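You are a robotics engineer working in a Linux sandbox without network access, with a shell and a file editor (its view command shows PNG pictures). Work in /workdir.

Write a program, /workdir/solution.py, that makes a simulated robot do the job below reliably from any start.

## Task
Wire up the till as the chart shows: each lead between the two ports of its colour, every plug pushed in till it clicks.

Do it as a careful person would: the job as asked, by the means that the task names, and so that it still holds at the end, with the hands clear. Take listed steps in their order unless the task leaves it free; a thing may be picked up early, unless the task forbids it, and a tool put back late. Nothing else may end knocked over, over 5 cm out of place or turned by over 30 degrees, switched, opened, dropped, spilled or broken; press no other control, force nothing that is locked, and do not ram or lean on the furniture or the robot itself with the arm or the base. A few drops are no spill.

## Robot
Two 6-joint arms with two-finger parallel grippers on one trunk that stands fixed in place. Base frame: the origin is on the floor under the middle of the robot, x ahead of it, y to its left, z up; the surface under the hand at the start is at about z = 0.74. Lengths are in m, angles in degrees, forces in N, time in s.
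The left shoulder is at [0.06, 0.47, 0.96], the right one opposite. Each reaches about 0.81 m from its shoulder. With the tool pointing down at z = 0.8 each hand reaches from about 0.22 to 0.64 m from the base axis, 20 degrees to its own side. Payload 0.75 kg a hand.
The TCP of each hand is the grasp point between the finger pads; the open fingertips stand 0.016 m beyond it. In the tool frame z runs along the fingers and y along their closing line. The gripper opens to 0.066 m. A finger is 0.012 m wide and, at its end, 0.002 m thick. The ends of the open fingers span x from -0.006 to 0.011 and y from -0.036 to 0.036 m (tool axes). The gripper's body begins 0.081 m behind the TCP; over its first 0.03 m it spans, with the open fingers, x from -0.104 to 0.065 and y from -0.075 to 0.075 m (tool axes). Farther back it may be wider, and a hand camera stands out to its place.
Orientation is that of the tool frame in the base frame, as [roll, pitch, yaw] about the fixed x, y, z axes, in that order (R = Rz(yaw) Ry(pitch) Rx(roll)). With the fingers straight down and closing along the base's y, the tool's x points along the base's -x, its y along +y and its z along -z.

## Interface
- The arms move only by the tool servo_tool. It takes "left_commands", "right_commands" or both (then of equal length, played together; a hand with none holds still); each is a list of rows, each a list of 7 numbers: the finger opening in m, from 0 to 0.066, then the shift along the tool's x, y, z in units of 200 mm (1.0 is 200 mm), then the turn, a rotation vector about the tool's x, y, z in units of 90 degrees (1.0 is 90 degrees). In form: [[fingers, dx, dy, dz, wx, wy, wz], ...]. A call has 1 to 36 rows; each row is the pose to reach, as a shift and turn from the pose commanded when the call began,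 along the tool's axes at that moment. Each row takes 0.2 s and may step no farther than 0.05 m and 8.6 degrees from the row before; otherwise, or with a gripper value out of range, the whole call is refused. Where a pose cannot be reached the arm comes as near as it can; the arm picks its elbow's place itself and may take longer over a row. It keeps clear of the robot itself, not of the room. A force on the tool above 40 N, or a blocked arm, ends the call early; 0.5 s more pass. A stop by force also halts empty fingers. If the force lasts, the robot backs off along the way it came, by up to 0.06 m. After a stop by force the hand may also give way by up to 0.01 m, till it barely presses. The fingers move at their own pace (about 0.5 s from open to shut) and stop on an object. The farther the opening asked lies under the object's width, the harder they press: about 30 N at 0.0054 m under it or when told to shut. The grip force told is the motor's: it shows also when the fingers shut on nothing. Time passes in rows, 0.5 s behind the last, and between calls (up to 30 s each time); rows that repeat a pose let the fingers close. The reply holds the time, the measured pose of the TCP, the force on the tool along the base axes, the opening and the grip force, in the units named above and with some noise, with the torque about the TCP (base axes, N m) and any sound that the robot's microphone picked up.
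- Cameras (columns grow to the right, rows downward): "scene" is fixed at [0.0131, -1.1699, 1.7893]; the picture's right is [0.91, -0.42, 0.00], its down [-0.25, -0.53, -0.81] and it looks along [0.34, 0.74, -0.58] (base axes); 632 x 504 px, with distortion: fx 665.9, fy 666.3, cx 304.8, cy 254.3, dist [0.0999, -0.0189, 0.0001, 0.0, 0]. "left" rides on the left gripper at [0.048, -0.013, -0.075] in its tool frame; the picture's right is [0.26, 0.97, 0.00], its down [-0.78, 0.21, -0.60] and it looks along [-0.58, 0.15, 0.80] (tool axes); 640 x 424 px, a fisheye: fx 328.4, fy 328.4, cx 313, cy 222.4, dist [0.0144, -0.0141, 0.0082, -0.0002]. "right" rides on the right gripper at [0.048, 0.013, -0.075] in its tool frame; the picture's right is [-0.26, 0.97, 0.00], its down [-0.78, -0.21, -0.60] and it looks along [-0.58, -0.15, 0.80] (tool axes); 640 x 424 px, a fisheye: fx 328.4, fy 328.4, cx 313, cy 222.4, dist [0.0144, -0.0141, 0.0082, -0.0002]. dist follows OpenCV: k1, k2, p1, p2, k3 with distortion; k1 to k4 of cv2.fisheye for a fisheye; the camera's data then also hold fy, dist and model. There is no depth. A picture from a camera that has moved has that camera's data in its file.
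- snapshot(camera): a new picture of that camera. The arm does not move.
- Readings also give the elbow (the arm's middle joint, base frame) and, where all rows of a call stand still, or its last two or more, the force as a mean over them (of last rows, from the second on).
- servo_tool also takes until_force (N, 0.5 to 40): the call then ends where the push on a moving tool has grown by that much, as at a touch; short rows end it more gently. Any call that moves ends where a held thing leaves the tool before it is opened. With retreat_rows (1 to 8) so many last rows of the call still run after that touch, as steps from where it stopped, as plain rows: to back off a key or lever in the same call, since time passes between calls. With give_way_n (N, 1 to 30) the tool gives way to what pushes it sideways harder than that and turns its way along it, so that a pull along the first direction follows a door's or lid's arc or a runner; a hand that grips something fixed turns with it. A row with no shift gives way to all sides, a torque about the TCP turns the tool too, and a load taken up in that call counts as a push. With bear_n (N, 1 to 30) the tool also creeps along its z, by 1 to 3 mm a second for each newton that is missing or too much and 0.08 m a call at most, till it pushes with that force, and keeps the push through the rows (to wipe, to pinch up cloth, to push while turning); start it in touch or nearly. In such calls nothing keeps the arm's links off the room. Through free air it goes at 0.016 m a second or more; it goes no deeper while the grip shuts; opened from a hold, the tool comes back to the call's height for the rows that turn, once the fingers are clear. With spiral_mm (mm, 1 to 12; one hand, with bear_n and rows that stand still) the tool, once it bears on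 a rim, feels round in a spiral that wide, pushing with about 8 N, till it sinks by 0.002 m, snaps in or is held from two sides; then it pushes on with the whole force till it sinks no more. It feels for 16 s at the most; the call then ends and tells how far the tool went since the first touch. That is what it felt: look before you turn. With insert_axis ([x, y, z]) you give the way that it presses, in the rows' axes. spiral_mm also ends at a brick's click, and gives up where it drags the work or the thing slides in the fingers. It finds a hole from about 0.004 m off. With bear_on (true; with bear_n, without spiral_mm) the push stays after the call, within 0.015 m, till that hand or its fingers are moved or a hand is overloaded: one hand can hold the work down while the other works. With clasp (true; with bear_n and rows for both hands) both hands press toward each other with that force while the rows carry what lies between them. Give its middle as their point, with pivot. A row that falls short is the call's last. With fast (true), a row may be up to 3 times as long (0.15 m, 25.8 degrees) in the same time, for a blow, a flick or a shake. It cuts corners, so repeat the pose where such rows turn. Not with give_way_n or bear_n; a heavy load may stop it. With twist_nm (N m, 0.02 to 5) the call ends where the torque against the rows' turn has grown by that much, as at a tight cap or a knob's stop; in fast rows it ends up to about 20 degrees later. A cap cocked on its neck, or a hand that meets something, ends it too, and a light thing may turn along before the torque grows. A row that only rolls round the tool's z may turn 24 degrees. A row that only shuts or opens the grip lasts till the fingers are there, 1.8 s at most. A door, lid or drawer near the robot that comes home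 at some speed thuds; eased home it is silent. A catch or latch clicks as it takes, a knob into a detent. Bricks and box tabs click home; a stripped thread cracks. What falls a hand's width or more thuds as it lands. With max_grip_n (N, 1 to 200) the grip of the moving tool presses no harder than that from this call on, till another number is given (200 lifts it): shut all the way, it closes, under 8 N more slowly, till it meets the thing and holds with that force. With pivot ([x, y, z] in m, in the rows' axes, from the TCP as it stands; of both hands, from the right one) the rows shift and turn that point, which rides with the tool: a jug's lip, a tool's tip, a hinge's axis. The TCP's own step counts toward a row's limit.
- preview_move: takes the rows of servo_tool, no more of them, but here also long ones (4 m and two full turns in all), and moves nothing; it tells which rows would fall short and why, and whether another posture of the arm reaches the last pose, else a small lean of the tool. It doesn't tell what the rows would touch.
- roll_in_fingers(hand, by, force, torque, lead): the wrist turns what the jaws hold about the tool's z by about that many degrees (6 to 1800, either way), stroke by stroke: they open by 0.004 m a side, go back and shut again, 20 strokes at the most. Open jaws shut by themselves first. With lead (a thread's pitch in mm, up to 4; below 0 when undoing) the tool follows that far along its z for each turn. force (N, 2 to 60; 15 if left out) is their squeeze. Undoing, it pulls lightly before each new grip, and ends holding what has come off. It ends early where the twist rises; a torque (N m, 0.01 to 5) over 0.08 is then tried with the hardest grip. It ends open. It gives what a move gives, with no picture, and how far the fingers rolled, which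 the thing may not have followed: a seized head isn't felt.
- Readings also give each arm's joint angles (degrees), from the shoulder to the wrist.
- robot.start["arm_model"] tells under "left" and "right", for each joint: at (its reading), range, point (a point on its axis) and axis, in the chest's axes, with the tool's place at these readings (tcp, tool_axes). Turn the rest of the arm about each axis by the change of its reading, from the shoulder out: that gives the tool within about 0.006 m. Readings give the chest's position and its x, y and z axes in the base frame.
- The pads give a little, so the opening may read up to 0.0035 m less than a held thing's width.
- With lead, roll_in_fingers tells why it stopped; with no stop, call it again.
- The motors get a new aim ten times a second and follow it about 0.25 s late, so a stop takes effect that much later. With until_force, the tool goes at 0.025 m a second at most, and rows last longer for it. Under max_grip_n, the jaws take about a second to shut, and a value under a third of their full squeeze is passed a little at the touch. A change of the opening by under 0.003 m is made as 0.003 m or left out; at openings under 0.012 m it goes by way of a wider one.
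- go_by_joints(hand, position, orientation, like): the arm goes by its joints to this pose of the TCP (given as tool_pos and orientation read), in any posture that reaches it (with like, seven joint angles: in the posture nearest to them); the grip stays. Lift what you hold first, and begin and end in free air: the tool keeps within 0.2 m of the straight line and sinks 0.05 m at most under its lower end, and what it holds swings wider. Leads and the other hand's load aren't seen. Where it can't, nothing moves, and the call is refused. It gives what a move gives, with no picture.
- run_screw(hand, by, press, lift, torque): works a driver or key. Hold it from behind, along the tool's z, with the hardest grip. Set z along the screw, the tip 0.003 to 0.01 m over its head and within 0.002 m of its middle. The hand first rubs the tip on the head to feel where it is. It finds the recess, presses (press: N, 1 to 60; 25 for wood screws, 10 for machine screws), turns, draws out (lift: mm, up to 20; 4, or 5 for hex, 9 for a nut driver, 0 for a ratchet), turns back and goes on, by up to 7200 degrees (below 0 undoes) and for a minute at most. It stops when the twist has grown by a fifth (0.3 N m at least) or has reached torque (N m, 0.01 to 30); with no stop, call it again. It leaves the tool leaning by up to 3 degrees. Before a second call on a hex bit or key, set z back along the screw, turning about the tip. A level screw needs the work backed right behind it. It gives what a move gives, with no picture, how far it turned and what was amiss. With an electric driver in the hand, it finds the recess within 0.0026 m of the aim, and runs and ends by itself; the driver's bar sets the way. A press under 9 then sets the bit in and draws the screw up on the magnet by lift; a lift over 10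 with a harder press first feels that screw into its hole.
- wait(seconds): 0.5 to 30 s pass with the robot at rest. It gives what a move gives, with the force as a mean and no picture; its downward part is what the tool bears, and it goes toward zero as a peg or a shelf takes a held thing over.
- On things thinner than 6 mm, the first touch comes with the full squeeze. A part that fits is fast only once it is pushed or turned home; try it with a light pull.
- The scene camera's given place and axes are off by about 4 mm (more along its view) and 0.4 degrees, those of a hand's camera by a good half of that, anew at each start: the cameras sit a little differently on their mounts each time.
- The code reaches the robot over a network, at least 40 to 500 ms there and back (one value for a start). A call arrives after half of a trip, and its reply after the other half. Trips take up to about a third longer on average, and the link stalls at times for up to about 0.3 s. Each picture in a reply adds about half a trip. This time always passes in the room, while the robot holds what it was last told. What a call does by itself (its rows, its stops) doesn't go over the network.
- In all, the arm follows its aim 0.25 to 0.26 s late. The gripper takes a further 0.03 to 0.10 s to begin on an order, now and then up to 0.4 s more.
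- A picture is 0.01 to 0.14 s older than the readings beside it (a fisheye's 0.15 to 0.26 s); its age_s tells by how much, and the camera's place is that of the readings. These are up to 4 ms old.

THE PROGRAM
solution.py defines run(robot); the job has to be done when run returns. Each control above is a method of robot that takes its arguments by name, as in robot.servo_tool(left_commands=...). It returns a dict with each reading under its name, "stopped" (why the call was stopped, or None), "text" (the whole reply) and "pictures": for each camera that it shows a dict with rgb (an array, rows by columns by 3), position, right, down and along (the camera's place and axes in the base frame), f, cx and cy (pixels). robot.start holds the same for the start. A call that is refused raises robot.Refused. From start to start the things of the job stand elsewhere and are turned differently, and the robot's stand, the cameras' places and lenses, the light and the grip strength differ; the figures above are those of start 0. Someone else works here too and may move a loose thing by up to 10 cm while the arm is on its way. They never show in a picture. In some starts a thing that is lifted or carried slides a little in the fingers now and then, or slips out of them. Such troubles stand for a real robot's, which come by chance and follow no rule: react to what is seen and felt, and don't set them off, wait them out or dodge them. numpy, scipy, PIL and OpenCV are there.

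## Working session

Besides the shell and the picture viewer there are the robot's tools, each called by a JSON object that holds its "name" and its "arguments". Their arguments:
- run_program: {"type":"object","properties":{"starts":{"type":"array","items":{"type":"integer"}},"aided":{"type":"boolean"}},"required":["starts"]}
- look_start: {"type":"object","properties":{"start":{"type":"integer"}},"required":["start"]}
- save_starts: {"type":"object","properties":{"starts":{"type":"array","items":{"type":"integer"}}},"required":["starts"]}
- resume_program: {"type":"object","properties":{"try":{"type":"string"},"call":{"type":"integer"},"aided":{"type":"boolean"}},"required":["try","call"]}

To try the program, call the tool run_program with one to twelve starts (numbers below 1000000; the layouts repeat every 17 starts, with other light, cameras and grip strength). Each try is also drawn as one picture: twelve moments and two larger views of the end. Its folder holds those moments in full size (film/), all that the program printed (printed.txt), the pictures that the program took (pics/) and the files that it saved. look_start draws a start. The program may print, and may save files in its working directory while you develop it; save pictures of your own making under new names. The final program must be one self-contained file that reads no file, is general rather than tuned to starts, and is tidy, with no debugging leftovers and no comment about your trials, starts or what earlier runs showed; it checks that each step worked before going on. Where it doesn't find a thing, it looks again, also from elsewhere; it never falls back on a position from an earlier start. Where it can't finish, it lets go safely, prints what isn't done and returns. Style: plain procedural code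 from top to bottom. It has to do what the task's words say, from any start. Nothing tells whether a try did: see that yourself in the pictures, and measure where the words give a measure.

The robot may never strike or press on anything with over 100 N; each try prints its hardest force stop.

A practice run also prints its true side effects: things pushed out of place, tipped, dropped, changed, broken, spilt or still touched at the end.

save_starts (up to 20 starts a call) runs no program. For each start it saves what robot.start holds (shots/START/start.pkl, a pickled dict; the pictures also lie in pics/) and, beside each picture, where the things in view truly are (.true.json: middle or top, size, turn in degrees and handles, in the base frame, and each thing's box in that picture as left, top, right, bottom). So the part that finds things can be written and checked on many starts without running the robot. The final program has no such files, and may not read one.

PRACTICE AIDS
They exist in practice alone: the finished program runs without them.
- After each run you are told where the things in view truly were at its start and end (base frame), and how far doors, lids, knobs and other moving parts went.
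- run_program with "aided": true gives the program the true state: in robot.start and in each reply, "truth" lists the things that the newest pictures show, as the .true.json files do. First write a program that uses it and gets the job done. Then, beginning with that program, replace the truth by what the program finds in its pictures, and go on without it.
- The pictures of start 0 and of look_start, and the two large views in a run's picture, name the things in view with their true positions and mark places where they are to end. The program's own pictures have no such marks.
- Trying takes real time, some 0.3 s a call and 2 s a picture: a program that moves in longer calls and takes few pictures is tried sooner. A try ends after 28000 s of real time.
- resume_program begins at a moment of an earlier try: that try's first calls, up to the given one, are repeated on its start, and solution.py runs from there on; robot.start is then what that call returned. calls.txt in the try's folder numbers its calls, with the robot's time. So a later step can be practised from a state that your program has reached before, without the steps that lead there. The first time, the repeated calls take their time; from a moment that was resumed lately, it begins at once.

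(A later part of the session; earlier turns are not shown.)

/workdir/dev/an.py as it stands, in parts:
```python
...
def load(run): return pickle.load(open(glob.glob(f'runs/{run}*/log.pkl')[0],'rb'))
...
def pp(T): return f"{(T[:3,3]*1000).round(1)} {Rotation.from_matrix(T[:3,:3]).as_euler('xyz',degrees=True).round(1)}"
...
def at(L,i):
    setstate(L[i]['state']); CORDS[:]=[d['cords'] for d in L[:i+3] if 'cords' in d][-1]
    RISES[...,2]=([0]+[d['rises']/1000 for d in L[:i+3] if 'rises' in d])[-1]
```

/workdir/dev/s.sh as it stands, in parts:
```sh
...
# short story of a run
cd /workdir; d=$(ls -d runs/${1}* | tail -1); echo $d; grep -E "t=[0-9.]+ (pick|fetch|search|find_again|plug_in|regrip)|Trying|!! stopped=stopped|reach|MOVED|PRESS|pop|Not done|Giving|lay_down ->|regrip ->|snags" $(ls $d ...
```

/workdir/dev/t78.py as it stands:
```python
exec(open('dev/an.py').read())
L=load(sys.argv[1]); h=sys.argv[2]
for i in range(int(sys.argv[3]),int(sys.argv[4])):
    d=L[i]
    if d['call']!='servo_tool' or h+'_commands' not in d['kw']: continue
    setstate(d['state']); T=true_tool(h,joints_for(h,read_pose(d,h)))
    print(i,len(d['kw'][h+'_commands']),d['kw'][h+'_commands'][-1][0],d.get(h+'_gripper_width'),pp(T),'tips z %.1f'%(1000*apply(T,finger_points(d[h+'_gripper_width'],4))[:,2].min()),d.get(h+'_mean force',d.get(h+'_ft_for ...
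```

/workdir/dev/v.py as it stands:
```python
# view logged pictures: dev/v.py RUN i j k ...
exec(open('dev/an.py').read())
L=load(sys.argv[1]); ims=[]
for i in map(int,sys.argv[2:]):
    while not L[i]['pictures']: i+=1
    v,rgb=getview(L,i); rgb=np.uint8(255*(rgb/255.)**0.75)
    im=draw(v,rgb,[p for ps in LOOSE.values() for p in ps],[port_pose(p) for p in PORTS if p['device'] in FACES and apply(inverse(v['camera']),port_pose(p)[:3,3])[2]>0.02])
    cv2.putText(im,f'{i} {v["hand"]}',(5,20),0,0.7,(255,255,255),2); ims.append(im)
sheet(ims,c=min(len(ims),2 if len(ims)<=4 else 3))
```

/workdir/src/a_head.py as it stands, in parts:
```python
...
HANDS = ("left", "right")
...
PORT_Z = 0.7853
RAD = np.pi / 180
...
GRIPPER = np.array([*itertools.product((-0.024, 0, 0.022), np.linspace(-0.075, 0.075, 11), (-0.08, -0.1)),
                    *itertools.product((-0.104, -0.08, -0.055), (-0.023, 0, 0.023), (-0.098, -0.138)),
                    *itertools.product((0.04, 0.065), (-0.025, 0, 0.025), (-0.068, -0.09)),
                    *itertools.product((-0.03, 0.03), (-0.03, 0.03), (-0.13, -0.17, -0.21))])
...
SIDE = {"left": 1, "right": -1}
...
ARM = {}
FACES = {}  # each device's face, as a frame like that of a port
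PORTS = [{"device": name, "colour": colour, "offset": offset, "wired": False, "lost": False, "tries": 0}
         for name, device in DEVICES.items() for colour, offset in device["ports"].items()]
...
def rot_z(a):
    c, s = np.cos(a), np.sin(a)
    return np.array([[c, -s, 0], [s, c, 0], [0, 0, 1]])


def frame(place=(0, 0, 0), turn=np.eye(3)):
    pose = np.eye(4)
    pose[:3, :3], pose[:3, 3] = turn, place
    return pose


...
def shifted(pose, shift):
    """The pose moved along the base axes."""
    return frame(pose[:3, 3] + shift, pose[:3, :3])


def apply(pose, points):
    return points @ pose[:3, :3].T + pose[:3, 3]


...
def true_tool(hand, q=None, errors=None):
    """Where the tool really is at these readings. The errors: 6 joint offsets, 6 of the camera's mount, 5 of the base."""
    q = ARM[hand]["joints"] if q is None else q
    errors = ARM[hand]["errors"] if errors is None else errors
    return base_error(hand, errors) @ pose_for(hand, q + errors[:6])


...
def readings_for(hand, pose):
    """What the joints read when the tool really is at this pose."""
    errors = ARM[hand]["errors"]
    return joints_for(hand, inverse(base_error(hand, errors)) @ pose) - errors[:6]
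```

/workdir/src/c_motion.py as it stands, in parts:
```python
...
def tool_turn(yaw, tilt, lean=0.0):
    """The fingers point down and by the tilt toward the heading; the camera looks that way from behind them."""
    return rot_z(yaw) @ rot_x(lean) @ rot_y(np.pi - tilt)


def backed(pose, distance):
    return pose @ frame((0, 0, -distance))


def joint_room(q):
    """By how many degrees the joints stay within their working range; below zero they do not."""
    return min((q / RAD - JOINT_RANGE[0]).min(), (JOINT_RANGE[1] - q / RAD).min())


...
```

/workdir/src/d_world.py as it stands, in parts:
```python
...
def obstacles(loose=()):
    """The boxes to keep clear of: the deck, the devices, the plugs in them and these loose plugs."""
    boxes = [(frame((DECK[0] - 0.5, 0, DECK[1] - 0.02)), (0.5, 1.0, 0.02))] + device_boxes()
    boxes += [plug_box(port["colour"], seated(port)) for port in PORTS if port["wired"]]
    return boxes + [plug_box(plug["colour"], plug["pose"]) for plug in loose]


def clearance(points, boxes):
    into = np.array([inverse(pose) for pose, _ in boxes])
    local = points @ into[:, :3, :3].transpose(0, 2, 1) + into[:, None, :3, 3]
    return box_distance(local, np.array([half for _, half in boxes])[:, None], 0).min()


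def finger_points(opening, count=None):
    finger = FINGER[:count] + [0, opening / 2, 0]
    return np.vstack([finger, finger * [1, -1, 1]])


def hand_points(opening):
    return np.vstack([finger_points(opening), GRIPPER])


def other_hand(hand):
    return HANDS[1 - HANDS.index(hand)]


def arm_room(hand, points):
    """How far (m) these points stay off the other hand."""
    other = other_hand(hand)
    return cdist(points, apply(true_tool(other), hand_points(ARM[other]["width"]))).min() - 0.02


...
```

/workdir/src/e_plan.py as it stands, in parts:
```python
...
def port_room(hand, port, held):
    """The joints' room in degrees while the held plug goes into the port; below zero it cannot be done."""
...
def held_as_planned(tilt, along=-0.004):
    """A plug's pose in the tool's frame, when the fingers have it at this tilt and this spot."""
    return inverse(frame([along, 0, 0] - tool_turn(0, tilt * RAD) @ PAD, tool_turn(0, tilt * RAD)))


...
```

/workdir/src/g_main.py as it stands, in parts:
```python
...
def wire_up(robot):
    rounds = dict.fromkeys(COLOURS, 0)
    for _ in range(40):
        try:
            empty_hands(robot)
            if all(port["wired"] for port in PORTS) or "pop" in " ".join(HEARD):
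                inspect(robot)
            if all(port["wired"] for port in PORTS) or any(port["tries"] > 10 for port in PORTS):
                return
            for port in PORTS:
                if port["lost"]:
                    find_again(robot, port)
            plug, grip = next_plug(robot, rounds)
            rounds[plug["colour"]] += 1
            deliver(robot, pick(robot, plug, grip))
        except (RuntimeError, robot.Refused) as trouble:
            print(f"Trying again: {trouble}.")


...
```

```bash
cd /workdir; for d in runs/0[5678]*; do f=$(ls $d/trace.txt $d/printed.txt 2>/dev/null | head -1); [ -f $d/trace.txt ] && f=$d/trace.txt; grep -h "PRESS printer" $f 2>/dev/null | sed -E 's/\([-0-9]+\)//g; s/ +/ /g; s/PRESS printer//' | awk -v d=$(basename $d) '{print d, $0}' | cut -c1-170; done | tail -130
```

```text
057_start13 [7]  blue right 2.1 4.5 6.0 8.3 10.7 13.3 15.8 [15.8 -1. -1.3] [ -9. -18. -1.] 7 => False
057_start13 [29]  blue right 17.2 18.8 20.0 21.4 23.6 23.7 24.1 24.2 24.1 24.0 23.9 24.1 24.2 24.2 24.6 25.2 26.5 27.6 [27.6 -3.7 -2. ] [15. 4. 3.] 38 => False
058_start16 [8]  blue left 4.9 7.6 10.0 11.8 13.5 14.6 15.8 17.5 [17.5 -1.6 -0.5] [-10. 19. -2.] 7 => False
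058_start16 [25]  blue left 18.4 19.4 20.9 22.5 24.1 25.4 26.5 27.8 29.4 30.6 32.2 33.8 35.9 37.3 38.7 39.8 [39.8 -0.8 -1.3] [-5. 12. -1.] 11 => False
073_start19 [60]  blue right -0.6 0.5 1.3 2.0 2.8 [ 2.8 4.2 -2.5] [ -0. -24. 2.] 9 => False
073_start19 [72]  blue right 3.4 4.1 4.6 6.2 7.9 11.3 13.0 14.3 [14.3 2.7 -0.3] [ 13. -17. 2.] 19 => False
073_start19 [101]  blue right 5.1 8.3 11.8 [11.8 -0.8 -1.3] [ 4. -2. 2.] 18 => False
073_start19 [108]  blue right 12.8 13.6 16.2 [16.2 -1.3 -1.8] [ 5. -17. 1.] 12 => True
073_start19 [149]  red left 5.8 9.8 [ 9.8 2.2 -0.4] [-2. 7. -1.] 7 => True
073_start19 [305]  yellow left 7.9 11.3 14.3 16.7 [16.7 1.8 -0.8] [-1. 5. -2.] 8 => True
073_start27 [248]  red right 6.0 10.1 [10.1 -0.9 -0.6] [-10. -17. -1.] 4 => True
073_start27 [289]  yellow left 4.4 7.4 10.0 12.8 15.7 19.0 22.2 [22.2 1.2 -0.5] [-2. 14. -3.] 9 => True
073_start27 [355]  blue right 3.9 7.6 10.0 [10. -0.3 -1.1] [-1. -7. -1.] 11 => True
073_start30 [175]  yellow left 6.8 9.4 11.5 14.0 16.4 [16.4 1.1 0.1] [-3. 8. -2.] 10 => True
073_start30 [215]  red left 2.0 2.3 2.1 2.1 2.4 [ 2.4 2.1 -3.7] [7. 2. 3.] 20 => False
073_start30 [237]  red left 7.1 10.3 [10.3 1.8 -1.4] [ 3. 3. -2.] 18 => True
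073_start30 [372]  blue right -0.3 -0.2 -0.3 0.2 0.3 [ 0.3 0.1 -2.4] [-16. -32. 2.] 14 => False
073_start30 [394]  blue right -0.2 0.0 0.4 1.1 1.1 [ 1.1 1. -3.1] [ -5. -16. 1.] 9 => False
073_start30 [415]  blue right 4.1 6.8 9.0 [ 9. -0.4 0.1] [-22. -36. -1.] 19 => True
073_start32 [95]  yellow left 6.7 11.1 14.2 [14.2 0.8 0. ] [-4. 11. -3.] 10 => True
073_start32 [205]  red left 5.4 8.7 10.4 [10.4 0.1 -0.4] [-9. 19. -5.] 9 => True
073_start32 [338]  blue right 2.6 4.1 5.2 7.6 9.9 [ 9.9 0.1 -0.7] [ -5. -17. 0.] 6 => False
073_start32 [343]  blue right 11.0 [11. -0.3 -1.2] [ -1. -15. 1.] 9 => True
073_start33 [168]  red left 5.5 8.1 10.2 [10.2 1.8 -1. ] [-2. 8. -2.] 10 => True
073_start33 [418]  blue left 3.0 4.5 5.8 6.1 6.9 8.1 8.4 10.3 11.6 13.0 14.1 15.6 [15.6 -1. -1.3] [-9. 18. -1.] 6 => True
073_start33 [603]  yellow left 3.1 5.7 6.6 6.9 7.6 8.3 9.0 10.0 10.5 11.7 12.8 13.5 14.3 15.2 16.2 16.6 17.0 17.5 17.7 18.5 19.0 19.5 20.6 21.1 [21.1 -2.4 1.6] [ 4. 9. -2
073_start33 [670]  yellow left 4.6 8.9 12.7 17.1 22.5 26.3 28.5 [28.5 0.3 1.9] [ 5. 3. -4.] 18 => True
074_start34 [168]  red left 4.6 7.6 9.7 [9.7 0.9 0.2] [-1. 6. -2.] 10 => True
074_start34 [343]  blue left 3.2 5.1 6.1 6.6 7.5 8.5 9.1 9.5 10.4 11.3 12.3 13.5 14.3 [14.3 -2. -1.1] [1. 9. 1.] 11 => True
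074_start35 [84]  blue right 5.2 6.7 9.7 [ 9.7 -0.7 -0.7] [-2. -8. 0.] 11 => True
074_start35 [163]  yellow left 8.6 11.0 13.1 16.1 18.9 [18.9 1.2 -0.3] [ 2. 4. -2.] 17 => True
074_start35 [343]  red right 5.3 7.7 10.7 [10.7 -2. -2.2] [ -8. -15. 0.] 6 => True
074_start37 [210]  red left 7.1 9.1 11.3 13.2 [13.2 -0.1 -1.4] [-4. 13. -2.] 7 => True
074_start37 [345]  blue right 1.1 2.4 3.6 4.8 6.0 [ 6. 1.6 -2.2] [ 0. -21. 3.] 10 => False
074_start37 [354]  blue right 6.9 7.7 9.1 13.3 33.5 [ 33.5 -11.8 7.7] [ 5. -13. 0.] 11 => False
074_start37 [753]  blue right 3.4 6.3 8.9 [ 8.9 0.3 -0.2] [-2. -5. 0.] 9 => True
074_start38 [80]  red left 4.0 5.4 7.7 9.7 12.2 [12.2 0.7 -0.9] [-6. 12. -3.] 8 => True
074_start38 [161]  yellow left 6.0 8.9 10.7 12.8 15.1 [15.1 1.2 -0.3] [-3. 8. 1.] 8 => True
074_start38 [319]  blue right 3.4 5.5 7.4 10.5 13.6 [13.6 -1.2 1.4] [-0. -8. 0.] 15 => False
074_start38 [324]  blue right 15.4 [15.4 -1.4 1.3] [ -7. -22. -0.] 8 => True
074_start39 [161]  red left 4.9 7.5 9.3 11.4 [11.4 3.8 -1.6] [-8. 12. -2.] 6 => True
074_start39 [246]  blue right 1.3 1.9 2.2 2.1 2.3 [ 2.3 -2.2 -3.7] [ -6. -16. 3.] 5 => False
074_start39 [264]  blue right 0.3 3.7 4.9 5.7 [ 5.7 -0.9 -1.2] [ -3. -13. -2.] 8 => False
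074_start39 [271]  blue right 6.7 7.8 11.2 [11.2 -2.2 -1.8] [ -2. -17. 3.] 9 => True
074_start39 [525]  yellow left 4.1 8.1 10.7 13.9 [13.9 0.6 1.1] [-0. 3. -2.] 12 => False
074_start39 [532]  yellow left 14.9 15.9 17.8 [17.8 0.6 1.6] [4. 8. 1.] 14 => True
074_start44 [265]  red right 3.9 6.1 8.6 [ 8.6 -1. -0.5] [ -7. -14. -1.] 5 => True
074_start44 [459]  yellow left 5.1 7.8 10.4 13.3 [13.3 1.1 0.7] [-6. 20. -1.] 7 => True
074_start44 [528]  blue right 2.7 3.9 4.4 5.0 5.6 [ 5.6 0. -0.6] [-0. -7. -2.] 12 => False
074_start44 [534]  blue right 6.7 8.5 [ 8.5 0. -1.2] [ 3. -12. 0.] 14 => True
079_start33 [259]  red left 4.4 6.5 8.9 [ 8.9 0.4 -0.4] [-1. 6. -2.] 12 => True
079_start33 [386]  blue left 4.1 5.5 7.2 8.3 9.0 9.4 10.3 11.6 13.5 15.2 [15.2 -1.5 -1.3] [2. 6. 1.] 16 => True
079_start33 [652]  yellow left 3.1 4.4 4.8 5.3 6.4 7.1 8.1 8.8 10.5 11.9 13.2 13.9 14.6 15.2 16.0 16.8 17.6 18.2 18.5 19.3 20.0 20.6 20.9 21.4 [21.4 -1.7 -1.3] [-4. 13. 1
079_start33 [864]  yellow left 5.8 10.9 16.4 22.8 28.0 [28. 1. 3.] [-2. 6. -3.] 10 => False
079_start34 [111]  yellow left 6.4 9.1 12.0 [12. 0.8 -0.5] [-0. 4. 1.] 10 => True
079_start34 [222]  red left 4.0 8.0 [ 8. 0.8 -0.1] [-1. 5. -1.] 9 => True
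079_start34 [336]  blue left 3.4 4.7 7.2 7.6 8.5 8.8 9.2 10.7 12.2 13.5 [13.5 -2.3 -0.8] [0. 9. 1.] 12 => True
079_start37 [98]  yellow left 8.4 11.4 15.0 [15. 2.7 -1.2] [-2. 6. -1.] 10 => True
079_start37 [210]  red left 4.9 6.4 7.1 8.5 9.5 [ 9.5 0.3 -1.7] [-3. 9. -0.] 8 => False
079_start37 [215]  red left 10.9 [10.9 0.4 -1.8] [-3. 14. 2.] 7 => True
079_start37 [343]  blue right 3.1 6.2 9.8 [ 9.8 -3. -2.3] [-11. -29. -0.] 10 => False
079_start37 [348]  blue right 11.2 [11.2 -3.5 -2.7] [ -3. -17. 5.] 8 => True
079_start39 [159]  yellow left 3.1 7.0 9.9 12.8 16.1 [16.1 2.7 0.6] [-1. 6. -2.] 11 => False
079_start39 [166]  yellow left 17.4 18.3 19.6 [19.6 2.8 0.7] [ 0. 12. -1.] 11 => True
079_start39 [254]  red left 6.0 8.2 10.2 11.9 [11.9 1.6 -1.5] [-7. 11. -2.] 6 => True
079_start39 [347]  blue right 4.6 6.4 8.2 9.9 12.5 [12.5 -1.2 -1.4] [ -6. -19. 2.] 6 => False
079_start39 [356]  blue right 13.5 14.4 15.6 16.8 18.4 [18.4 -1.6 -0.3] [ 2. -21. 0.] 14 => True
080_start33 [200]  red left 5.0 8.0 10.1 [10.1 0. -0. ] [ 4. 3. -2.] 17 => True
080_start33 [380]  blue left 3.2 4.7 5.7 6.1 7.0 8.9 10.0 11.1 11.5 12.6 13.8 15.0 17.5 [17.5 0.5 -1.3] [-2. 9. -0.] 12 => False
080_start33 [433]  yellow left 3.8 9.0 13.5 18.2 22.5 [22.5 0.3 3.4] [ 1. 7. -4.] 13 => False
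080_start33 [486]  yellow left 6.0 8.7 10.9 14.1 16.8 [16.8 1. -0.3] [-4. 5. -5.] 9 => True
080_start33 [528]  blue left 4.8 7.5 9.6 11.9 14.6 17.6 20.4 23.0 [23. -0.2 0.8] [-1. 6. -4.] 11 => True
080_start34 [111]  yellow left 6.6 9.7 12.7 15.6 [15.6 1.6 -0.3] [-1. 6. -1.] 10 => True
080_start34 [221]  red left 4.4 8.5 [8.5 1.7 0.2] [-5. 7. -1.] 7 => True
080_start34 [334]  blue left 3.9 6.4 8.2 10.2 12.3 13.6 15.5 16.8 18.3 [18.3 -1.9 -1.2] [3. 5. 1.] 14 => False
080_start34 [366]  blue left 4.1 7.4 9.8 13.0 15.8 18.5 21.7 25.4 29.1 [29.1 0.2 2. ] [-7. 12. -4.] 8 => True
```

```bash
cd /workdir; cat dev/lib.py | head -30; cat > dev/t90.py <<'E'
exec(open('dev/an.py').read())
def holds(hand,spots):
    boxes, points, side = obstacles(), hand_points(0.004), SIDE[hand]
    for spot in spots:
        best=(-1,None)
        for yaw, tilt, roll in itertools.product(range(-20, 101, 10),(10, 25, 40, 50, 60,70), range(-90, 91, 30)):
            place = apply(FACES["printer"], np.array([spot[0], spot[1] * side, spot[2] - PORT_Z]))
            pose = backed(frame(place, tool_turn(-side * yaw * RAD, tilt * RAD) @ rot_z(roll * RAD)), 0.016)
            jr=min(joint_room(readings_for(hand, shifted(pose, (0, 0, up)))) for up in (0.04, -0.03))
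            room = 0.01 + 0.003 * jr
            if room > best[0]:
                c=clearance(apply(pose, GRIPPER), boxes); a=arm_room(hand, apply(pose, points)); f=clearance(apply(pose,finger_points(0.004)[finger_points(0.004)[:,2]<-0.005]),boxes)
                r = min(room, c, a, 0.05, f+0.012)
                if r>best[0]: best=(r,(yaw,tilt,roll,round(jr,1),round(c,3),round(a,3),round(f,3)))
        print('   ',spot,round(best[0],3),best[1])
for arg in sys.argv[1:]:
    run,i=arg.split('@'); L=load(run); at(L,int(i))
    h=[h for h in HANDS if ARM[h]['load']][0]
    print(arg,h,pp(FACES['printer']),pp(FACES['till']),pp(true_tool(h)))
    holds(other_hand(h),[(0.1,0.02,0.865),(0.06,0.042,0.865),(0.045,0.055,0.865),(0.016,0.065,0.825),(0.05,0.073,0.825),(0.09,0.073,0.825)])
    p=[p for p in PORTS if p['device']=='printer' and p['colour']=='blue'][0]
    print('  right hand at blue',[(t,round(port_room('right',p,held_as_planned(t)),1)) for t in range(15,56,5)])
E
python dev/t90.py 080_start33@372 080_start33@430 080_start34@327 080_start34@108
```

```text
import pickle, time, json, glob, sys
for _f in sorted(glob.glob('/workdir/src/[a-h]_*.py')): exec(compile(open(_f).read(),_f,'exec'))
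np.set_printoptions(precision=4,suppress=True,linewidth=200)
def draw(view,rgb,plugs=(),ports=()):
    im=np.ascontiguousarray(rgb[:,:,::-1])
    for p in plugs:
        loc=inverse(view['camera'])@p['pose']
        for part in plug_points(p['colour']):
            cv2.polylines(im,[cv2.convexHull(np.int32(to_pixels(view['lens'],apply(loc,part))*8))],True,(255,255,0) if p.get('on_side') else (255,0,255),1,cv2.LINE_AA,3)
    for T in ports:
        P=np.array([[0,a*PLATE[0],b*PLATE[1]] for a,b in((1,1),(1,-1),(-1,-1),(-1,1))])
        cv2.polylines(im,[np.int32(to_pixels(view['lens'],apply(inverse(view['camera'])@T,P))*8)],True,(255,255,255),1,cv2.LINE_AA,3)
    return im
def sheet(ims,name='out/a.png',c=3):
    ims=list(ims)
    while len(ims)%c: ims.append(ims[0]*0)
    cv2.imwrite(name,np.vstack([np.hstack(ims[i:i+c]) for i in range(0,len(ims),c)]))
080_start33@372 left [543.3 140.9 785.7] [0.  0.  2.1] [511.9 -82.4 786.1] [ 0.   0.  -0.4] [520.4  89.1 797.8] [-179.2   17.8 -176.5]
    (0.1, 0.02, 0.865) -0.04 (-20, 10, -90, np.float64(-16.8), np.float64(0.023), np.float64(-0.012), np.float64(0.021))
    (0.06, 0.042, 0.865) -0.012 (60, 70, -60, np.float64(-7.4), np.float64(0.004), np.float64(-0.012), np.float64(-0.004))
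    (0.045, 0.055, 0.865) -0.012 (70, 70, -30, np.float64(-4.9), np.float64(-0.006), np.float64(-0.012), np.float64(0.011))
    (0.016, 0.065, 0.825) -0.013 (80, 60, -60, np.float64(-7.5), np.float64(-0.01), np.float64(-0.012), np.float64(-0.003))
    (0.05, 0.073, 0.825) -0.013 (60, 60, -60, np.float64(-2.8), np.float64(-0.007), np.float64(-0.013), np.float64(-0.003))
    (0.09, 0.073, 0.825) -0.024 (40, 70, 30, np.float64(-10.5), np.float64(-0.024), np.float64(-0.015), np.float64(-0.014))
  right hand at blue [(15, np.float64(-16.8)), (20, np.float64(-16.8)), (25, np.float64(-16.8)), (30, np.float64(-16.8)), (35, np.float64(-16.8)), (40, np.float64(-16.8)), (45, np.float64(-16.8)), (50, np.float64(-16.8)), (55, np.float64(-16.8))]
080_start33@430 left [527.  153.1 785.6] [ 0.  0. -5.] [511.9 -82.4 786.1] [ 0.   0.  -0.4] [501.8 207.6 792.7] [-176.9   32.9  177. ]
    (0.1, 0.02, 0.865) -0.04 (-20, 10, -90, np.float64(-16.8), np.float64(0.028), np.float64(0.002), np.float64(0.021))
    (0.06, 0.042, 0.865) 0.008 (40, 70, 30, np.float64(-0.7), np.float64(0.02), np.float64(0.018), np.float64(-0.004))
    (0.045, 0.055, 0.865) 0.023 (40, 60, -90, np.float64(4.4), np.float64(0.035), np.float64(0.031), np.float64(0.011))
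    (0.016, 0.065, 0.825) 0.022 (40, 50, -30, np.float64(4.4), np.float64(0.026), np.float64(0.028), np.float64(0.01))
    (0.05, 0.073, 0.825) 0.012 (50, 50, -60, np.float64(0.8), np.float64(0.015), np.float64(0.04), np.float64(0.005))
    (0.09, 0.073, 0.825) -0.004 (40, 60, -60, np.float64(-4.6), np.float64(-0.003), np.float64(0.03), np.float64(-0.003))
  right hand at blue [(15, np.float64(-16.8)), (20, np.float64(-16.8)), (25, np.float64(-16.8)), (30, np.float64(-16.8)), (35, np.float64(-16.8)), (40, np.float64(-16.8)), (45, np.float64(-16.8)), (50, np.float64(-16.8)), (55, np.float64(-16.8))]
080_start34@327 left [498.5 150.5 785.6] [ 0.   0.  -1.7] [523.1 -88.5 785.9] [0. 0. 1.] [469.7 100.8 799.5] [-179.3   23.   178.9]
    (0.1, 0.02, 0.865) -0.03 (50, 70, -90, np.float64(-13.4), np.float64(0.005), np.float64(-0.015), np.float64(-0.006))
    (0.06, 0.042, 0.865) -0.007 (70, 70, -60, np.float64(-0.3), np.float64(0.021), np.float64(-0.007), np.float64(-0.001))
    (0.045, 0.055, 0.865) 0.004 (80, 70, -60, np.float64(-0.3), np.float64(0.019), np.float64(0.004), np.float64(0.013))
    (0.016, 0.065, 0.825) -0.002 (90, 60, -60, np.float64(-3.4), np.float64(-0.002), np.float64(0.002), np.float64(-0.001))
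    (0.05, 0.073, 0.825) -0.002 (80, 60, -60, np.float64(-2.4), np.float64(-0.002), np.float64(0.004), np.float64(-0.002))
    (0.09, 0.073, 0.825) -0.001 (60, 60, 30, np.float64(-1.5), np.float64(-0.001), np.float64(0.004), np.float64(-0.003))
  right hand at blue [(15, np.float64(-16.9)), (20, np.float64(-16.9)), (25, np.float64(-16.9)), (30, np.float64(-16.9)), (35, np.float64(-16.9)), (40, np.float64(-16.9)), (45, np.float64(-16.9)), (50, np.float64(-16.9)), (55, np.float64(-16.9))]
080_start34@108 left [496.  148.3 785.8] [ 0.   0.  -0.3] [522.6 -88.5 785.3] [ 0.  0. -0.] [466.8 197.5 799.1] [-179.8   14.2  179.7]
    (0.1, 0.02, 0.865) -0.026 (50, 70, -90, np.float64(-11.9), np.float64(0.006), np.float64(-0.006), np.float64(-0.006))
    (0.06, 0.042, 0.865) 0.013 (60, 60, -60, np.float64(3.4), np.float64(0.039), np.float64(0.034), np.float64(0.001))
    (0.045, 0.055, 0.865) 0.026 (60, 50, 60, np.float64(6.2), np.float64(0.042), np.float64(0.03), np.float64(0.014))
    (0.016, 0.065, 0.825) 0.023 (60, 40, 60, np.float64(5.2), np.float64(0.045), np.float64(0.025), np.float64(0.011))
    (0.05, 0.073, 0.825) 0.022 (50, 50, -30, np.float64(6.0), np.float64(0.022), np.float64(0.038), np.float64(0.01))
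    (0.09, 0.073, 0.825) 0.008 (40, 60, 90, np.float64(-0.6), np.float64(0.008), np.float64(0.026), np.float64(-0.0))
  right hand at blue [(15, np.float64(-16.9)), (20, np.float64(-16.9)), (25, np.float64(-16.9)), (30, np.float64(-16.9)), (35, np.float64(-16.9)), (40, np.float64(-16.9)), (45, np.float64(-16.9)), (50, np.float64(-16.9)), (55, np.float64(-16.9))]
```

```bash
cd /workdir; python dev/v.py 080_start33 380 386 390 433 439 443; python dev/t78.py 080_start33 left 378 392;  python dev/t78.py 080_start33 left 431 446
```

```text
378 34 0.0 0.016 [528.1  88.9 797. ] [-179.3   17.9 -177. ] tips z 779.2 [-0.9, -7.6, 4.7] 
379 34 0.0 0.016 [529.3  90.  797.4] [-179.4   17.8 -176.9] tips z 779.6 [-12.6, 4.4, 1.7] 
380 34 0.0 0.016 [531.7  91.1 797.4] [-179.4   17.9 -176.5] tips z 779.6 [-11.1, 4.4, 2.0] 
382 2 0.0 0.016 [531.6  91.1 797.5] [-179.4   17.8 -176.5] tips z 779.7 [-15.9, 13.2, 2.7] 
383 36 0.0 0.016 [527.5  93.8 797.6] [-178.7   17.7 -174. ] tips z 779.7 [8.1, -5.2, -8.2] 
384 36 0.0 0.016 [522.9  96.3 797.6] [-179.    18.  -173.9] tips z 779.7 [13.2, -6.7, -8.0] 
385 30 0.0 0.016 [502.8 101.9 797.4] [-179.5   18.4 -175. ] tips z 779.6 [21.99, -12.17, -7.43] 
386 6 0.0 0.016 [441.1  77.  809.1] [-179.2   17.3 -178.6] tips z 791.3 [11.41, -13.98, -4.18] 
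387 7 0.0 0.016 [468.7  87.1 800. ] [-179.1   17.2 -177.3] tips z 782.2 [-11.1, 12.66, 1.7] 
389 2 0.0 0.016 [468.6  86.9 799.9] [-178.8   16.9 -176.9] tips z 782.1 [-7.1, 7.6, 2.3] 
390 4 0.0 0.016 [438.6  84.4 800. ] [-178.1   16.5 -176.1] tips z 782.1 [11.13, -13.04, -4.51] 
391 5 0.0 0.016 [425.8  85.3 843.6] [-177.9   16.6 -176. ] tips z 825.6 [10.26, -12.2, -4.43] 
431 34 0.0 0.016 [511.5 206.9 794.3] [-177.    32.9  177. ] tips z 776.1 [-8.4, 4.2, 4.1] 
432 34 0.0 0.016 [516.2 206.4 795.9] [-177.    33.   176.9] tips z 777.7 [-11.3, 5.5, 4.6] 
433 34 0.0 0.016 [520.4 205.6 796.5] [-176.9   33.1  177.2] tips z 778.2 [-10.3, 3.3, 7.6] 
435 2 0.0 0.016 [520.6 205.3 796.7] [-176.6   32.7  177.3] tips z 778.4 [-11.0, 16.1, 7.7] 
436 36 0.0 0.016 [514.3 199.2 797.2] [-174.3   32.7  179.3] tips z 778.7 [17.1, -5.0, -9.6] 
437 36 0.0 0.0163 [506.1 199.9 797.4] [-174.7   32.5  178.6] tips z 778.9 [13.8, 1.8, -11.2] 
438 30 0.0 0.0163 [483.3 204.8 796.7] [-175.7   32.6  177.6] tips z 778.3 [19.74, -3.22, -12.56] 
439 5 0.0 0.0166 [455.1 209.8 797.9] [179.3  32.5 174.3] tips z 780.0 [22.39, -4.4, -16.88] 
440 4 0.0 0.0166 [457.4 208.7 797.4] [-179.9   32.2  176.8] tips z 779.5 [-13.15, 18.1, 2.11] 
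442 2 0.0 0.0166 [457.8 208.4 797.4] [-179.7   31.9  177.6] tips z 779.6 [-10.1, 20.6, 1.2] 
443 4 0.0 0.0166 [433.7 212.  799.4] [-179.4   32.7  178.8] tips z 781.6 [15.95, 3.61, -10.52] 
444 5 0.0 0.0166 [407.7 212.8 836.2] [-179.2   32.6  178.7] tips z 818.2 [14.8, 2.03, -11.89] 
445 9 0.0 0.016 [425.  300.6 807.9] [-177.2   32.  -137.1] tips z 789.7 [-7.13, 5.98, 2.35] 
```

View /workdir/out/a.png

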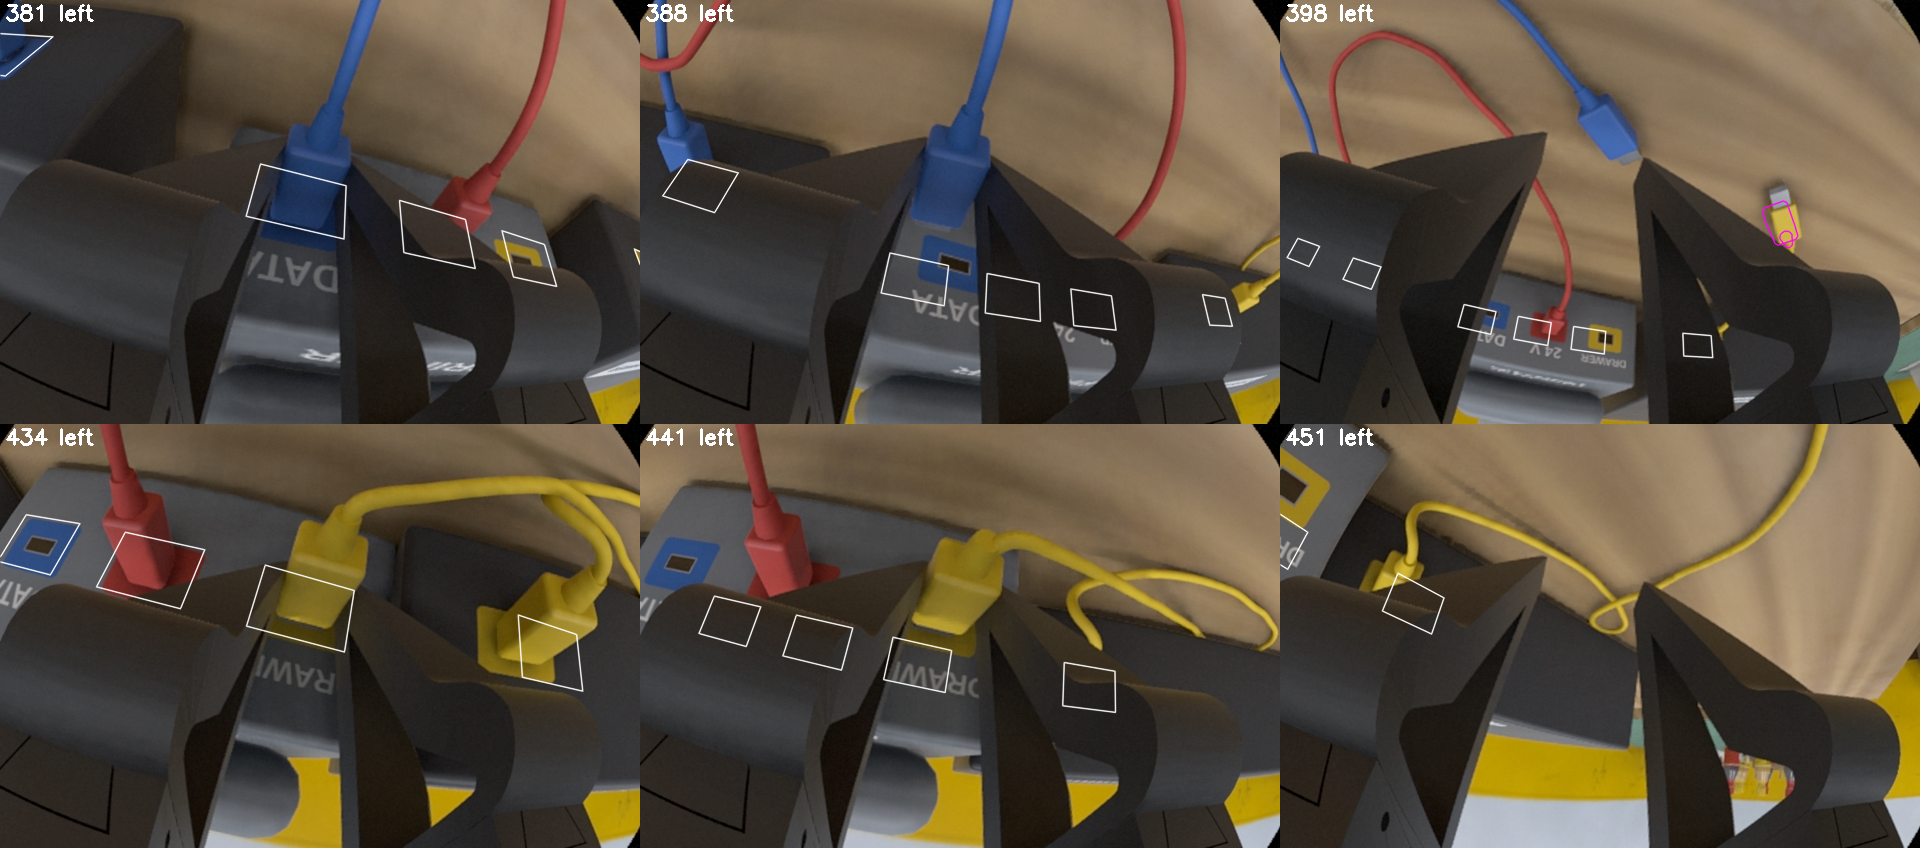

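```bash
cd /workdir; for d in runs/07[3-9]* runs/080*; do [ -f $d/trace.txt ] && grep -hE "t=[0-9.]+ regrip|regrip ->|Trying" $d/trace.txt | grep -A1 "t=.* regrip" | grep -v '^--' | sed -E 's/ +/ /g; s/t=[0-9.]+ //; s/side False//; s/Trying again://' | paste - - | awk -v d=$(basename $d) '{print d, $0}' | cut -c1-260; done; cat dev/t81.py
```

```text
079_start33 [37] regrip [-0.7 -0. 22.7] tilt 12.1  firm True w 0.0205 at [417.1 -24.2 747. ] [ 0. -0. 99.4] right t25 l0 a-4 s4 -> scale 0.0	[49] regrip -> [-2.6 0.5 6.1] tilt 35.1  firm True w 0.0202
079_start33 [276] regrip [-1.4 1. 8.6] tilt -18.0  firm True w 0.0118 at [282.4 -17.9 747.8] [ 0. 0. -87.] right t20 l0 a-4 s4 -> till 0.0	[286] regrip -> [-2.7 0.7 11.5] tilt 19.1  firm True w 0.0122
079_start33 [595] regrip [ 5.4 -0.1 11. ] tilt 13.5  firm True w 0.016 at [407.3 250.1 747. ] [ 0. 0. -165.2] left t20 l0 a-4 s4 -> printer 0.0	[608] regrip -> [-0.8 -0. 13. ] tilt 22.1  firm True w 0.016
079_start33 [662] regrip [ 2.1 0.2 24.4] tilt 54.0  firm False w 0.0163 at [505.5 207.6 747. ] [-0. 0. 4.2] left t25 l0 a-4 s4 -> printer 0.0	 the left fingers do not get down to the table.
079_start34 [38] regrip [-1.7 1. 23.1] tilt 11.3  firm True w 0.0163 at [397.6 140.6 747. ] [ 0. 0. -106.9] left t25 l0 a-4 s4 -> cash drawer 0.0	[51] regrip -> [-6.5 0.9 18. ] tilt 25.4  firm True w 0.0161
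079_start34 [286] regrip [-5. 0.7 12.9] tilt -17.0  firm True w 0.0163 at [306.2 -13.2 747. ] [ 0. 0. 35.6] left t20 l0 a-4 s4 -> printer 0.0	 the fingers did not shut on the blue lead alone.
079_start39 [314] regrip [ 3.8 -0.7 13.4] tilt 28.9  firm True w 0.0159 at [475.9 -3.1 747. ] [ 0. 0. -2.2] right t40 l0 a-4 s4 -> printer 0.0	[326] regrip -> [-0.9 -0.6 16.8] tilt 38.1  firm True w 0.0159
080_start33 [37] regrip [ 0.6 -0.5 25.4] tilt 24.5  firm True w 0.0208 at [418.2 -7.2 747. ] [ 0. -0. 94.9] right t25 l0 a-4 s4 -> scale 0.0	 the right fingers do not get down to the table.
080_start33 [58] regrip [ 1.1 -0.6 19. ] tilt 14.0  firm True w 0.016 at [404.2 265.8 747. ] [ 0. 0. -97.1] left t25 l0 a-4 s4 -> cash drawer 0.0	 the fingers did not shut on the yellow lead alone.
080_start33 [128] regrip [ 8.5 0.5 10.6] tilt 18.4  firm True w 0.0198 at [ 473.5 -284.5 747. ] [0. 0. 0.2] right t25 l0 a-4 s4 -> scale 0.0	[140] regrip -> [-2.7 0.4 14.1] tilt 23.8  firm True w 0.0198
080_start33 [217] regrip [-3.7 0.8 9.8] tilt -22.1  firm True w 0.0122 at [296.1 25. 747. ] [ 0. 0. -30.5] right t20 l0 a-4 s4 -> till 0.0	 the fingers did not shut on the red lead alone.
080_start34 [36] regrip [-0.5 1. 19.9] tilt 12.5  firm True w 0.016 at [397. 140.6 747. ] [ 0. 0. -106.6] left t25 l0 a-4 s4 -> cash drawer 0.0	[49] regrip -> [-9. 1.2 19.3] tilt 26.2  firm True w 0.016
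080_start34 [419] regrip [ 1.5 -0.8 16.2] tilt 7.9  firm True w 0.012 at [409.8 -92.4 747. ] [ 0. 0. -68.3] right t25 l0 a-4 s4 -> till 0.0	[434] regrip -> [-2.8 -1. 14.3] tilt 29.8  firm True w 0.012
# grip depth against what came of the first plug_in
import re,glob,sys
import numpy as np
rows=[]
for f in sorted(glob.glob('runs/0[4-9]*/trace.txt')):
    T=open(f).read().split('\n'); cur=None
    for i,l in enumerate(T):
        m=re.match(r'\[(\d+)\]\s+(pick|regrip) -> (?:left |right )?\[(.*?)\] tilt (\S+) side (\w+) firm (\w+)',l)
        if m:
            x,y,z=map(float,m[3].split()); t=float(m[4])
            if m[5]=='True' or m[6]=='False': continue
            nxt=T[i+1]
            if 'plug_in' not in nxt: continue
            a=np.radians(t); ez=np.array([np.sin(a),-np.cos(a)])
            # plug up axis in tool xz
            ez=np.array([-np.sin(a),-np.cos(a)])
            d=min((np.array([fx,16.])-[x,z])@ez for fx in(-2,8))
            tilts=[];res=[];
            for k in T[i+2:]:
                mm=re.search(r'check_load -> \w+ \[.*?\] tilt (\S+)',k)
                if mm: tilts.append(float(mm[1]))
                if 'PRESS' in k: res.append(k.split('=>')[1].strip()[0]+str(k.count('(')))
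                if 'plug_in ->' in k or 'Trying' in k or ' t=' in k: break
            rows.append((d,f[5:16],m[1],m[2],' '.join(nxt.split()[3:]),t,x,tilts,res))
for r in sorted(rows,key=lambda r:-r[0]):
    if r[0]>-2.5 or not r[-1] or r[-1][-1][0]=='F' or (r[-2] and abs(r[-2][0]-r[5])>5): print('%.1f'%r[0],*r[1:])
print(len(rows))
```

```bash
cd /workdir; awk '/^\[534\] t=/,/^\[629\] t=/' runs/080_start33/trace.txt | cut -c1-220; python dev/v.py 080_start33 165 271 548 557 566 568
```

```text
[534] t=1174.6 search green
[547] t=1204.5 pick green [ 507.2 -253.6  745.3] [  9.4  -1.2 104.1] right t-20 l-30 a3 s8 -> None 8.6
[549]    sight -> green [ 499.8 -253.7  754.8] [ 22.6  -9.3 109. ] rim 0.057 [([0.503, -0.288, 0.785], -91.0, 91), ([0.493, -0.256, 0.758], -39.0, 46)]
[552]    sight -> green SIDE [ 499.7 -254.7  754.5] [ 93.2  -8.1 100. ] rim 0.048 [([0.503, -0.288, 0.785], -91.0, 91), ([0.493, -0.256, 0.758], -39.0, 46)]
[558]    check_load -> True [-6.8  0.5  4.5] tilt 136.7 side True firm False w 0.0118
[558]    pick -> right [-6.8  0.5  4.5] tilt 136.7 side True firm True w 0.0118
[558] t=1230.7 lay_down [-6.8  0.5  4.5] tilt 136.7 side True firm True w 0.0118
[558]    choose_rest -> [390.  -80.  771.7] [138.   0. -60.]
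[566]    lay_down -> ['green SIDE [474.6 147.7 749.6] [78.3  0.  50.7]']
[566] t=1248.1 fetch green
[566]    choose_stretch -> green [434.9  93.6 745.5] [ 0.   0.  61.5] left t20 l0 a-22 s14 -> None 5.5 along 0.217
   [567] !! stopped=None heard=thud []
Trying again: the green lead cannot be taken.
[569] t=1264.7 search green
[613] t=1372.9 fetch green
[613]    choose_stretch -> green [ 251.6 -241.6  745.5] [  0.    0.  159.1] right t15 l0 a-22 s14 -> None 5.3 along 0.038
[616]    choose_stretch -> green [ 251.3 -236.1  745.5] [  0.    0.  166.3] right t15 l0 a-22 s14 -> None 5.3 along 0.034
[618]    choose_pull -> [ 0.08 -0.04  0.  ] from [ 274.  -243.2  756.5] [180.   15.  -13.3]
[629]    fetch -> []
Trying again: the green lead had to be moved first.
[629] t=1402.0 search green
```

View /workdir/out/a.png

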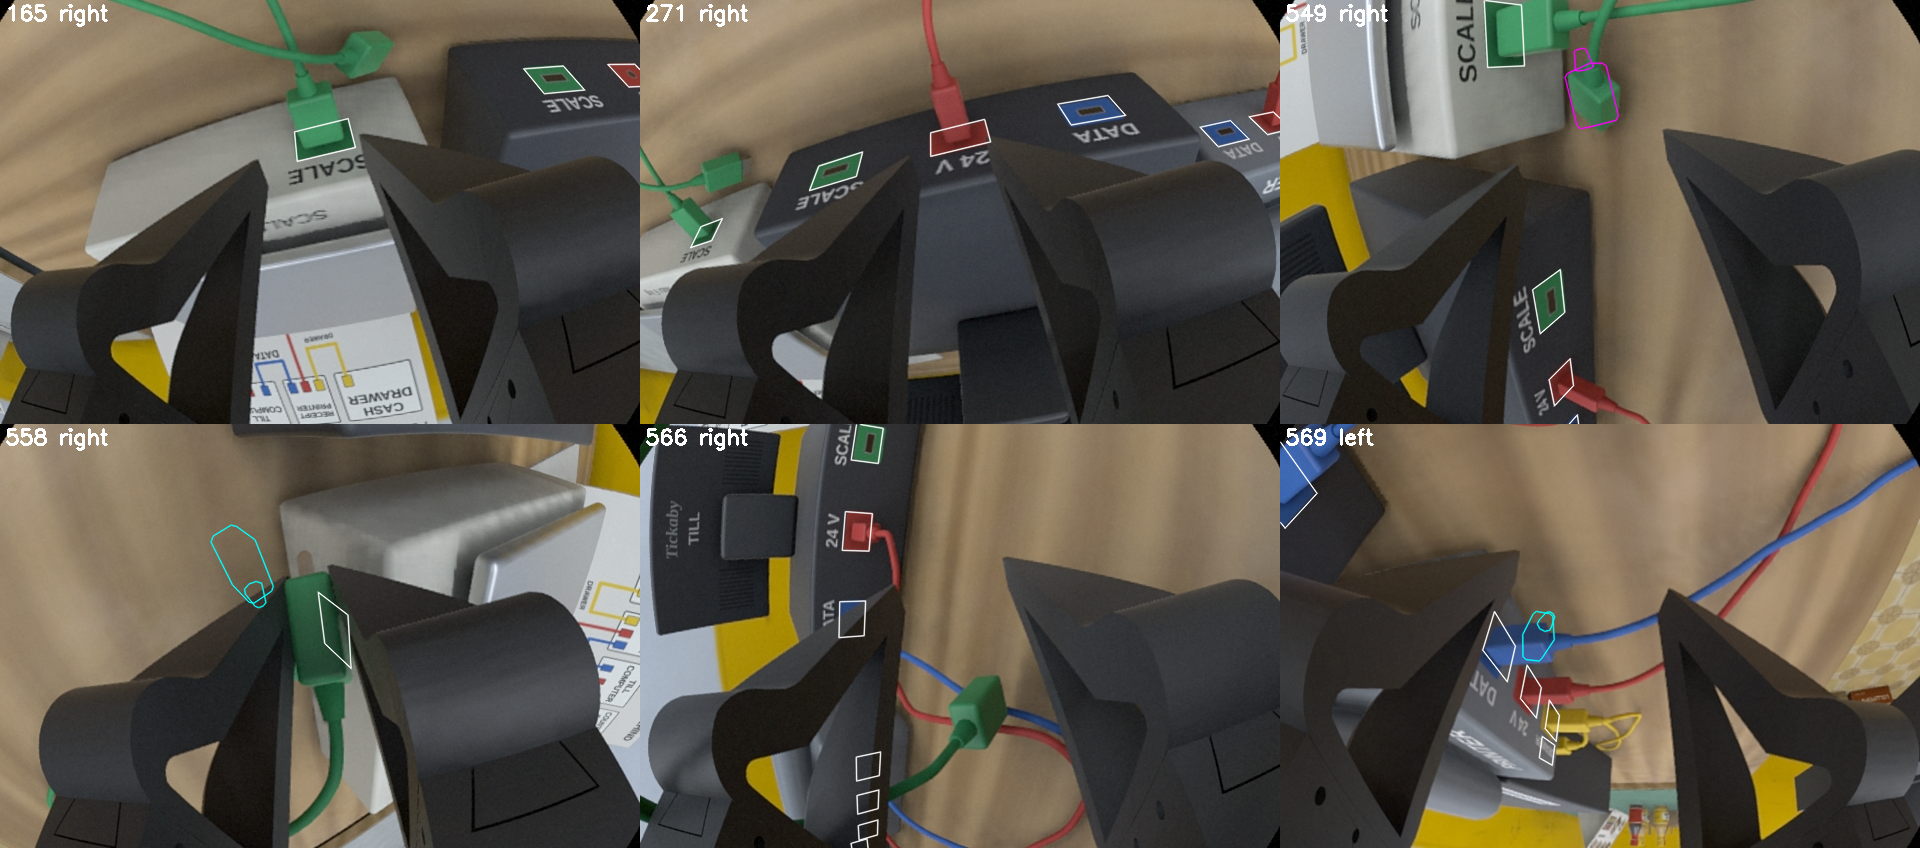

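```bash
cd /workdir; for d in runs/07[3-9]* runs/080*; do [ -f $d/trace.txt ] && grep -hE "t=[0-9.]+ (pick|fetch)|pick ->|Trying|thud" $d/trace.txt | sed -E 's/ +/ /g; s/t=[0-9.]+ //; s/side False//; s/Trying again://; s/\[ /[/g' | awk -v d=$(basename $d) '/thud/{print d,$0;next} /\] pick [a-z]/{p=$0; n=split($0,a," "); c=a[n]+0; next} /pick ->|^ the/{ if (p!="" && (c>=5.5 || $0 ~ /tilt -?1[0-9][0-9]\./)) print d, p, "|", $0; p=""}' | sed -E 's/\[[-0-9. ]+\] (left|right) t/\1 t/' | cut -c1-210; done
```

```text
073_start19 [317] pick red [267.6 13. 745.4] right t10 l-20 a3 s8 -> till 3.1 | [331] pick -> right [5.5 0.7 8.3] tilt 173.0  firm True w 0.0119
073_start27 [193] pick yellow [377.4 17.3 747.9] right t30 l20 REV a9 s8 -> None 6.6 | [208] pick -> right [4.7 -0.8 13.2] tilt -9.2  firm False w 0.0159
073_start27 [325] pick green SIDE [178.6 85.2 752.9] right t45 l20 REV a9 s8 -> None 7.8 |  the green plug is not where it was.
073_start27 [361] pick green SIDE [175.9 92.1 751.2] right t45 l30 REV a9 s8 -> None 10.6 |  the green plug is not where it was.
073_start27 [844] pick green SIDE [181.7 83.8 749.5] right t25 l30 a-22 s8 -> None 8.0 |  the green plug is not where it was.
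073_start33 [253] pick yellow SIDE [412. 312.6 753.6] left t-10 l20 a-9 s8 -> None 5.5 | [264] pick -> left [7.8 -1.9 2.4] tilt 11.1  firm False w 0.0198
073_start33 [270] pick yellow SIDE [422.7 257.4 755. ] left t0 l10 a9 s8 -> None 5.6 | [281] pick -> left [14. 1.6 21.2] tilt -39.6 side True firm True w 0.0118
073_start33 [323] pick red [310.9 68.2 748.2] left t35 l0 a-22 s8 -> None 5.7 | [334] pick -> left [-14.3 -0. 22.7] tilt 30.4  firm False w 0.0064
074_start34  [281] !! stopped=None heard=thud, thud, thud, thud []
074_start39 [375] pick yellow SIDE [486.5 122.2 748.7] right t35 l0 a-45 s14 -> None 9.8 |  the yellow plug is not where it was.
074_start39 [381] pick yellow SIDE [480.3 120.6 754.1] left t40 l0 REV a-9 s14 -> None 6.3 |  the yellow plug is not where it was.
074_start39 [385] pick yellow [469.4 90.9 747.8] left t10 l20 a-22 s8 -> None 12.2 | [397] pick -> left [14.3 -0.3 10.9] tilt 3.3  firm True w 0.0159
074_start44 [184] pick yellow [379.9 18.3 746.8] left t40 l0 a3 s8 -> printer 5.9 | [197] pick -> left [10.7 -0.3 8.9] tilt 13.8  firm True w 0.0158
074_start44 [465] pick blue [282.2 -278.5 745.4] right t35 l30 a-9 s14 -> None 7.7 |  the blue plug is not where it was.
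079_start33 [392] pick yellow SIDE [408. 310.8 751.8] left t-20 l20 a-9 s8 -> None 6.2 | [403] pick -> left [-1.5 -0.4 8.7] tilt 17.2 side True firm True w 0.0122
079_start33 [423] pick yellow SIDE [476.9 252.5 747.2] left t-10 l30 a-4 s8 -> None 6.4 | [436] pick -> left [3.7 0.1 2.1] tilt 20.9 side True firm True w 0.0118
079_start33 [511] pick yellow [468.4 325.1 746.5] left t-10 l-30 a3 s8 -> None 7.3 | [525] pick -> left [-2.5 -0.4 5.2] tilt -1.9 side True firm True w 0.0122
079_start33 [560] pick yellow SIDE [452.2 284.5 747.5] left t30 l0 a-4 s8 -> None 5.9 | [572] pick -> left [-0.1 -0.1 13.1] tilt 20.1 side True firm True w 0.0122
079_start33 [806] pick yellow SIDE [457.9 202.4 747.9] left t25 l-10 a-4 s8 -> None 5.7 | [819] pick -> left [-1.7 -1.5 6.6] tilt 25.0  firm False w 0.0198
079_start34 [342] pick red [391.8 194. 748.3] left t30 l0 REV a-4 s14 -> None 5.0 | [355] pick -> left [-6.1 0. 18.8] tilt -166.3  firm False w 0.0042
079_start34 [366] pick red [410.7 171.9 746.4] left t0 l20 a-4 s8 -> None 5.7 |  the left fingers do not get down to the table.
079_start34 [373] pick red [409.5 171.2 747.4] left t0 l30 a-22 s8 -> None 7.8 |  the left arm was held up.
079_start34 [381] pick red [417.4 168.2 747.5] left t-20 l30 a3 s8 -> None 8.5 |  the fingers did not shut on the red lead alone.
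079_start34 [410] pick red [407.2 249.8 747.1] left t10 l0 a-22 s8 -> None 6.4 | [420] pick -> left [-22.4 0.6 13.1] tilt -4.0  firm True w 0.0113
079_start39 [107] pick yellow SIDE [460.9 15.6 750.6] right t-20 l0 a-4 s14 -> None 4.4 | [119] pick -> right [6.4 -0.4 11. ] tilt -160.4  firm True w 0.0159
080_start33 [271] pick green SIDE [495.9 -253.8 757.8] right t-10 l-30 a3 s8 -> None 7.0 |  the green plug is not where it was.
080_start33 [336] pick green [501.3 -265.1 749.2] right t-10 l-30 a9 s8 -> None 8.0 |  the green plug is not where it was.
080_start33 [547] pick green [507.2 -253.6 745.3] right t-20 l-30 a3 s8 -> None 8.6 | [558] pick -> right [-6.8 0.5 4.5] tilt 136.7 side True firm True w 0.0118
080_start33  [567] !! stopped=None heard=thud []
080_start34 [390] pick red [439.8 186.3 746.4] left t35 l0 a-22 s14 -> None 5.8 | [401] pick -> left [-9.8 -0.8 23.4] tilt 50.0  firm True w 0.0118
```

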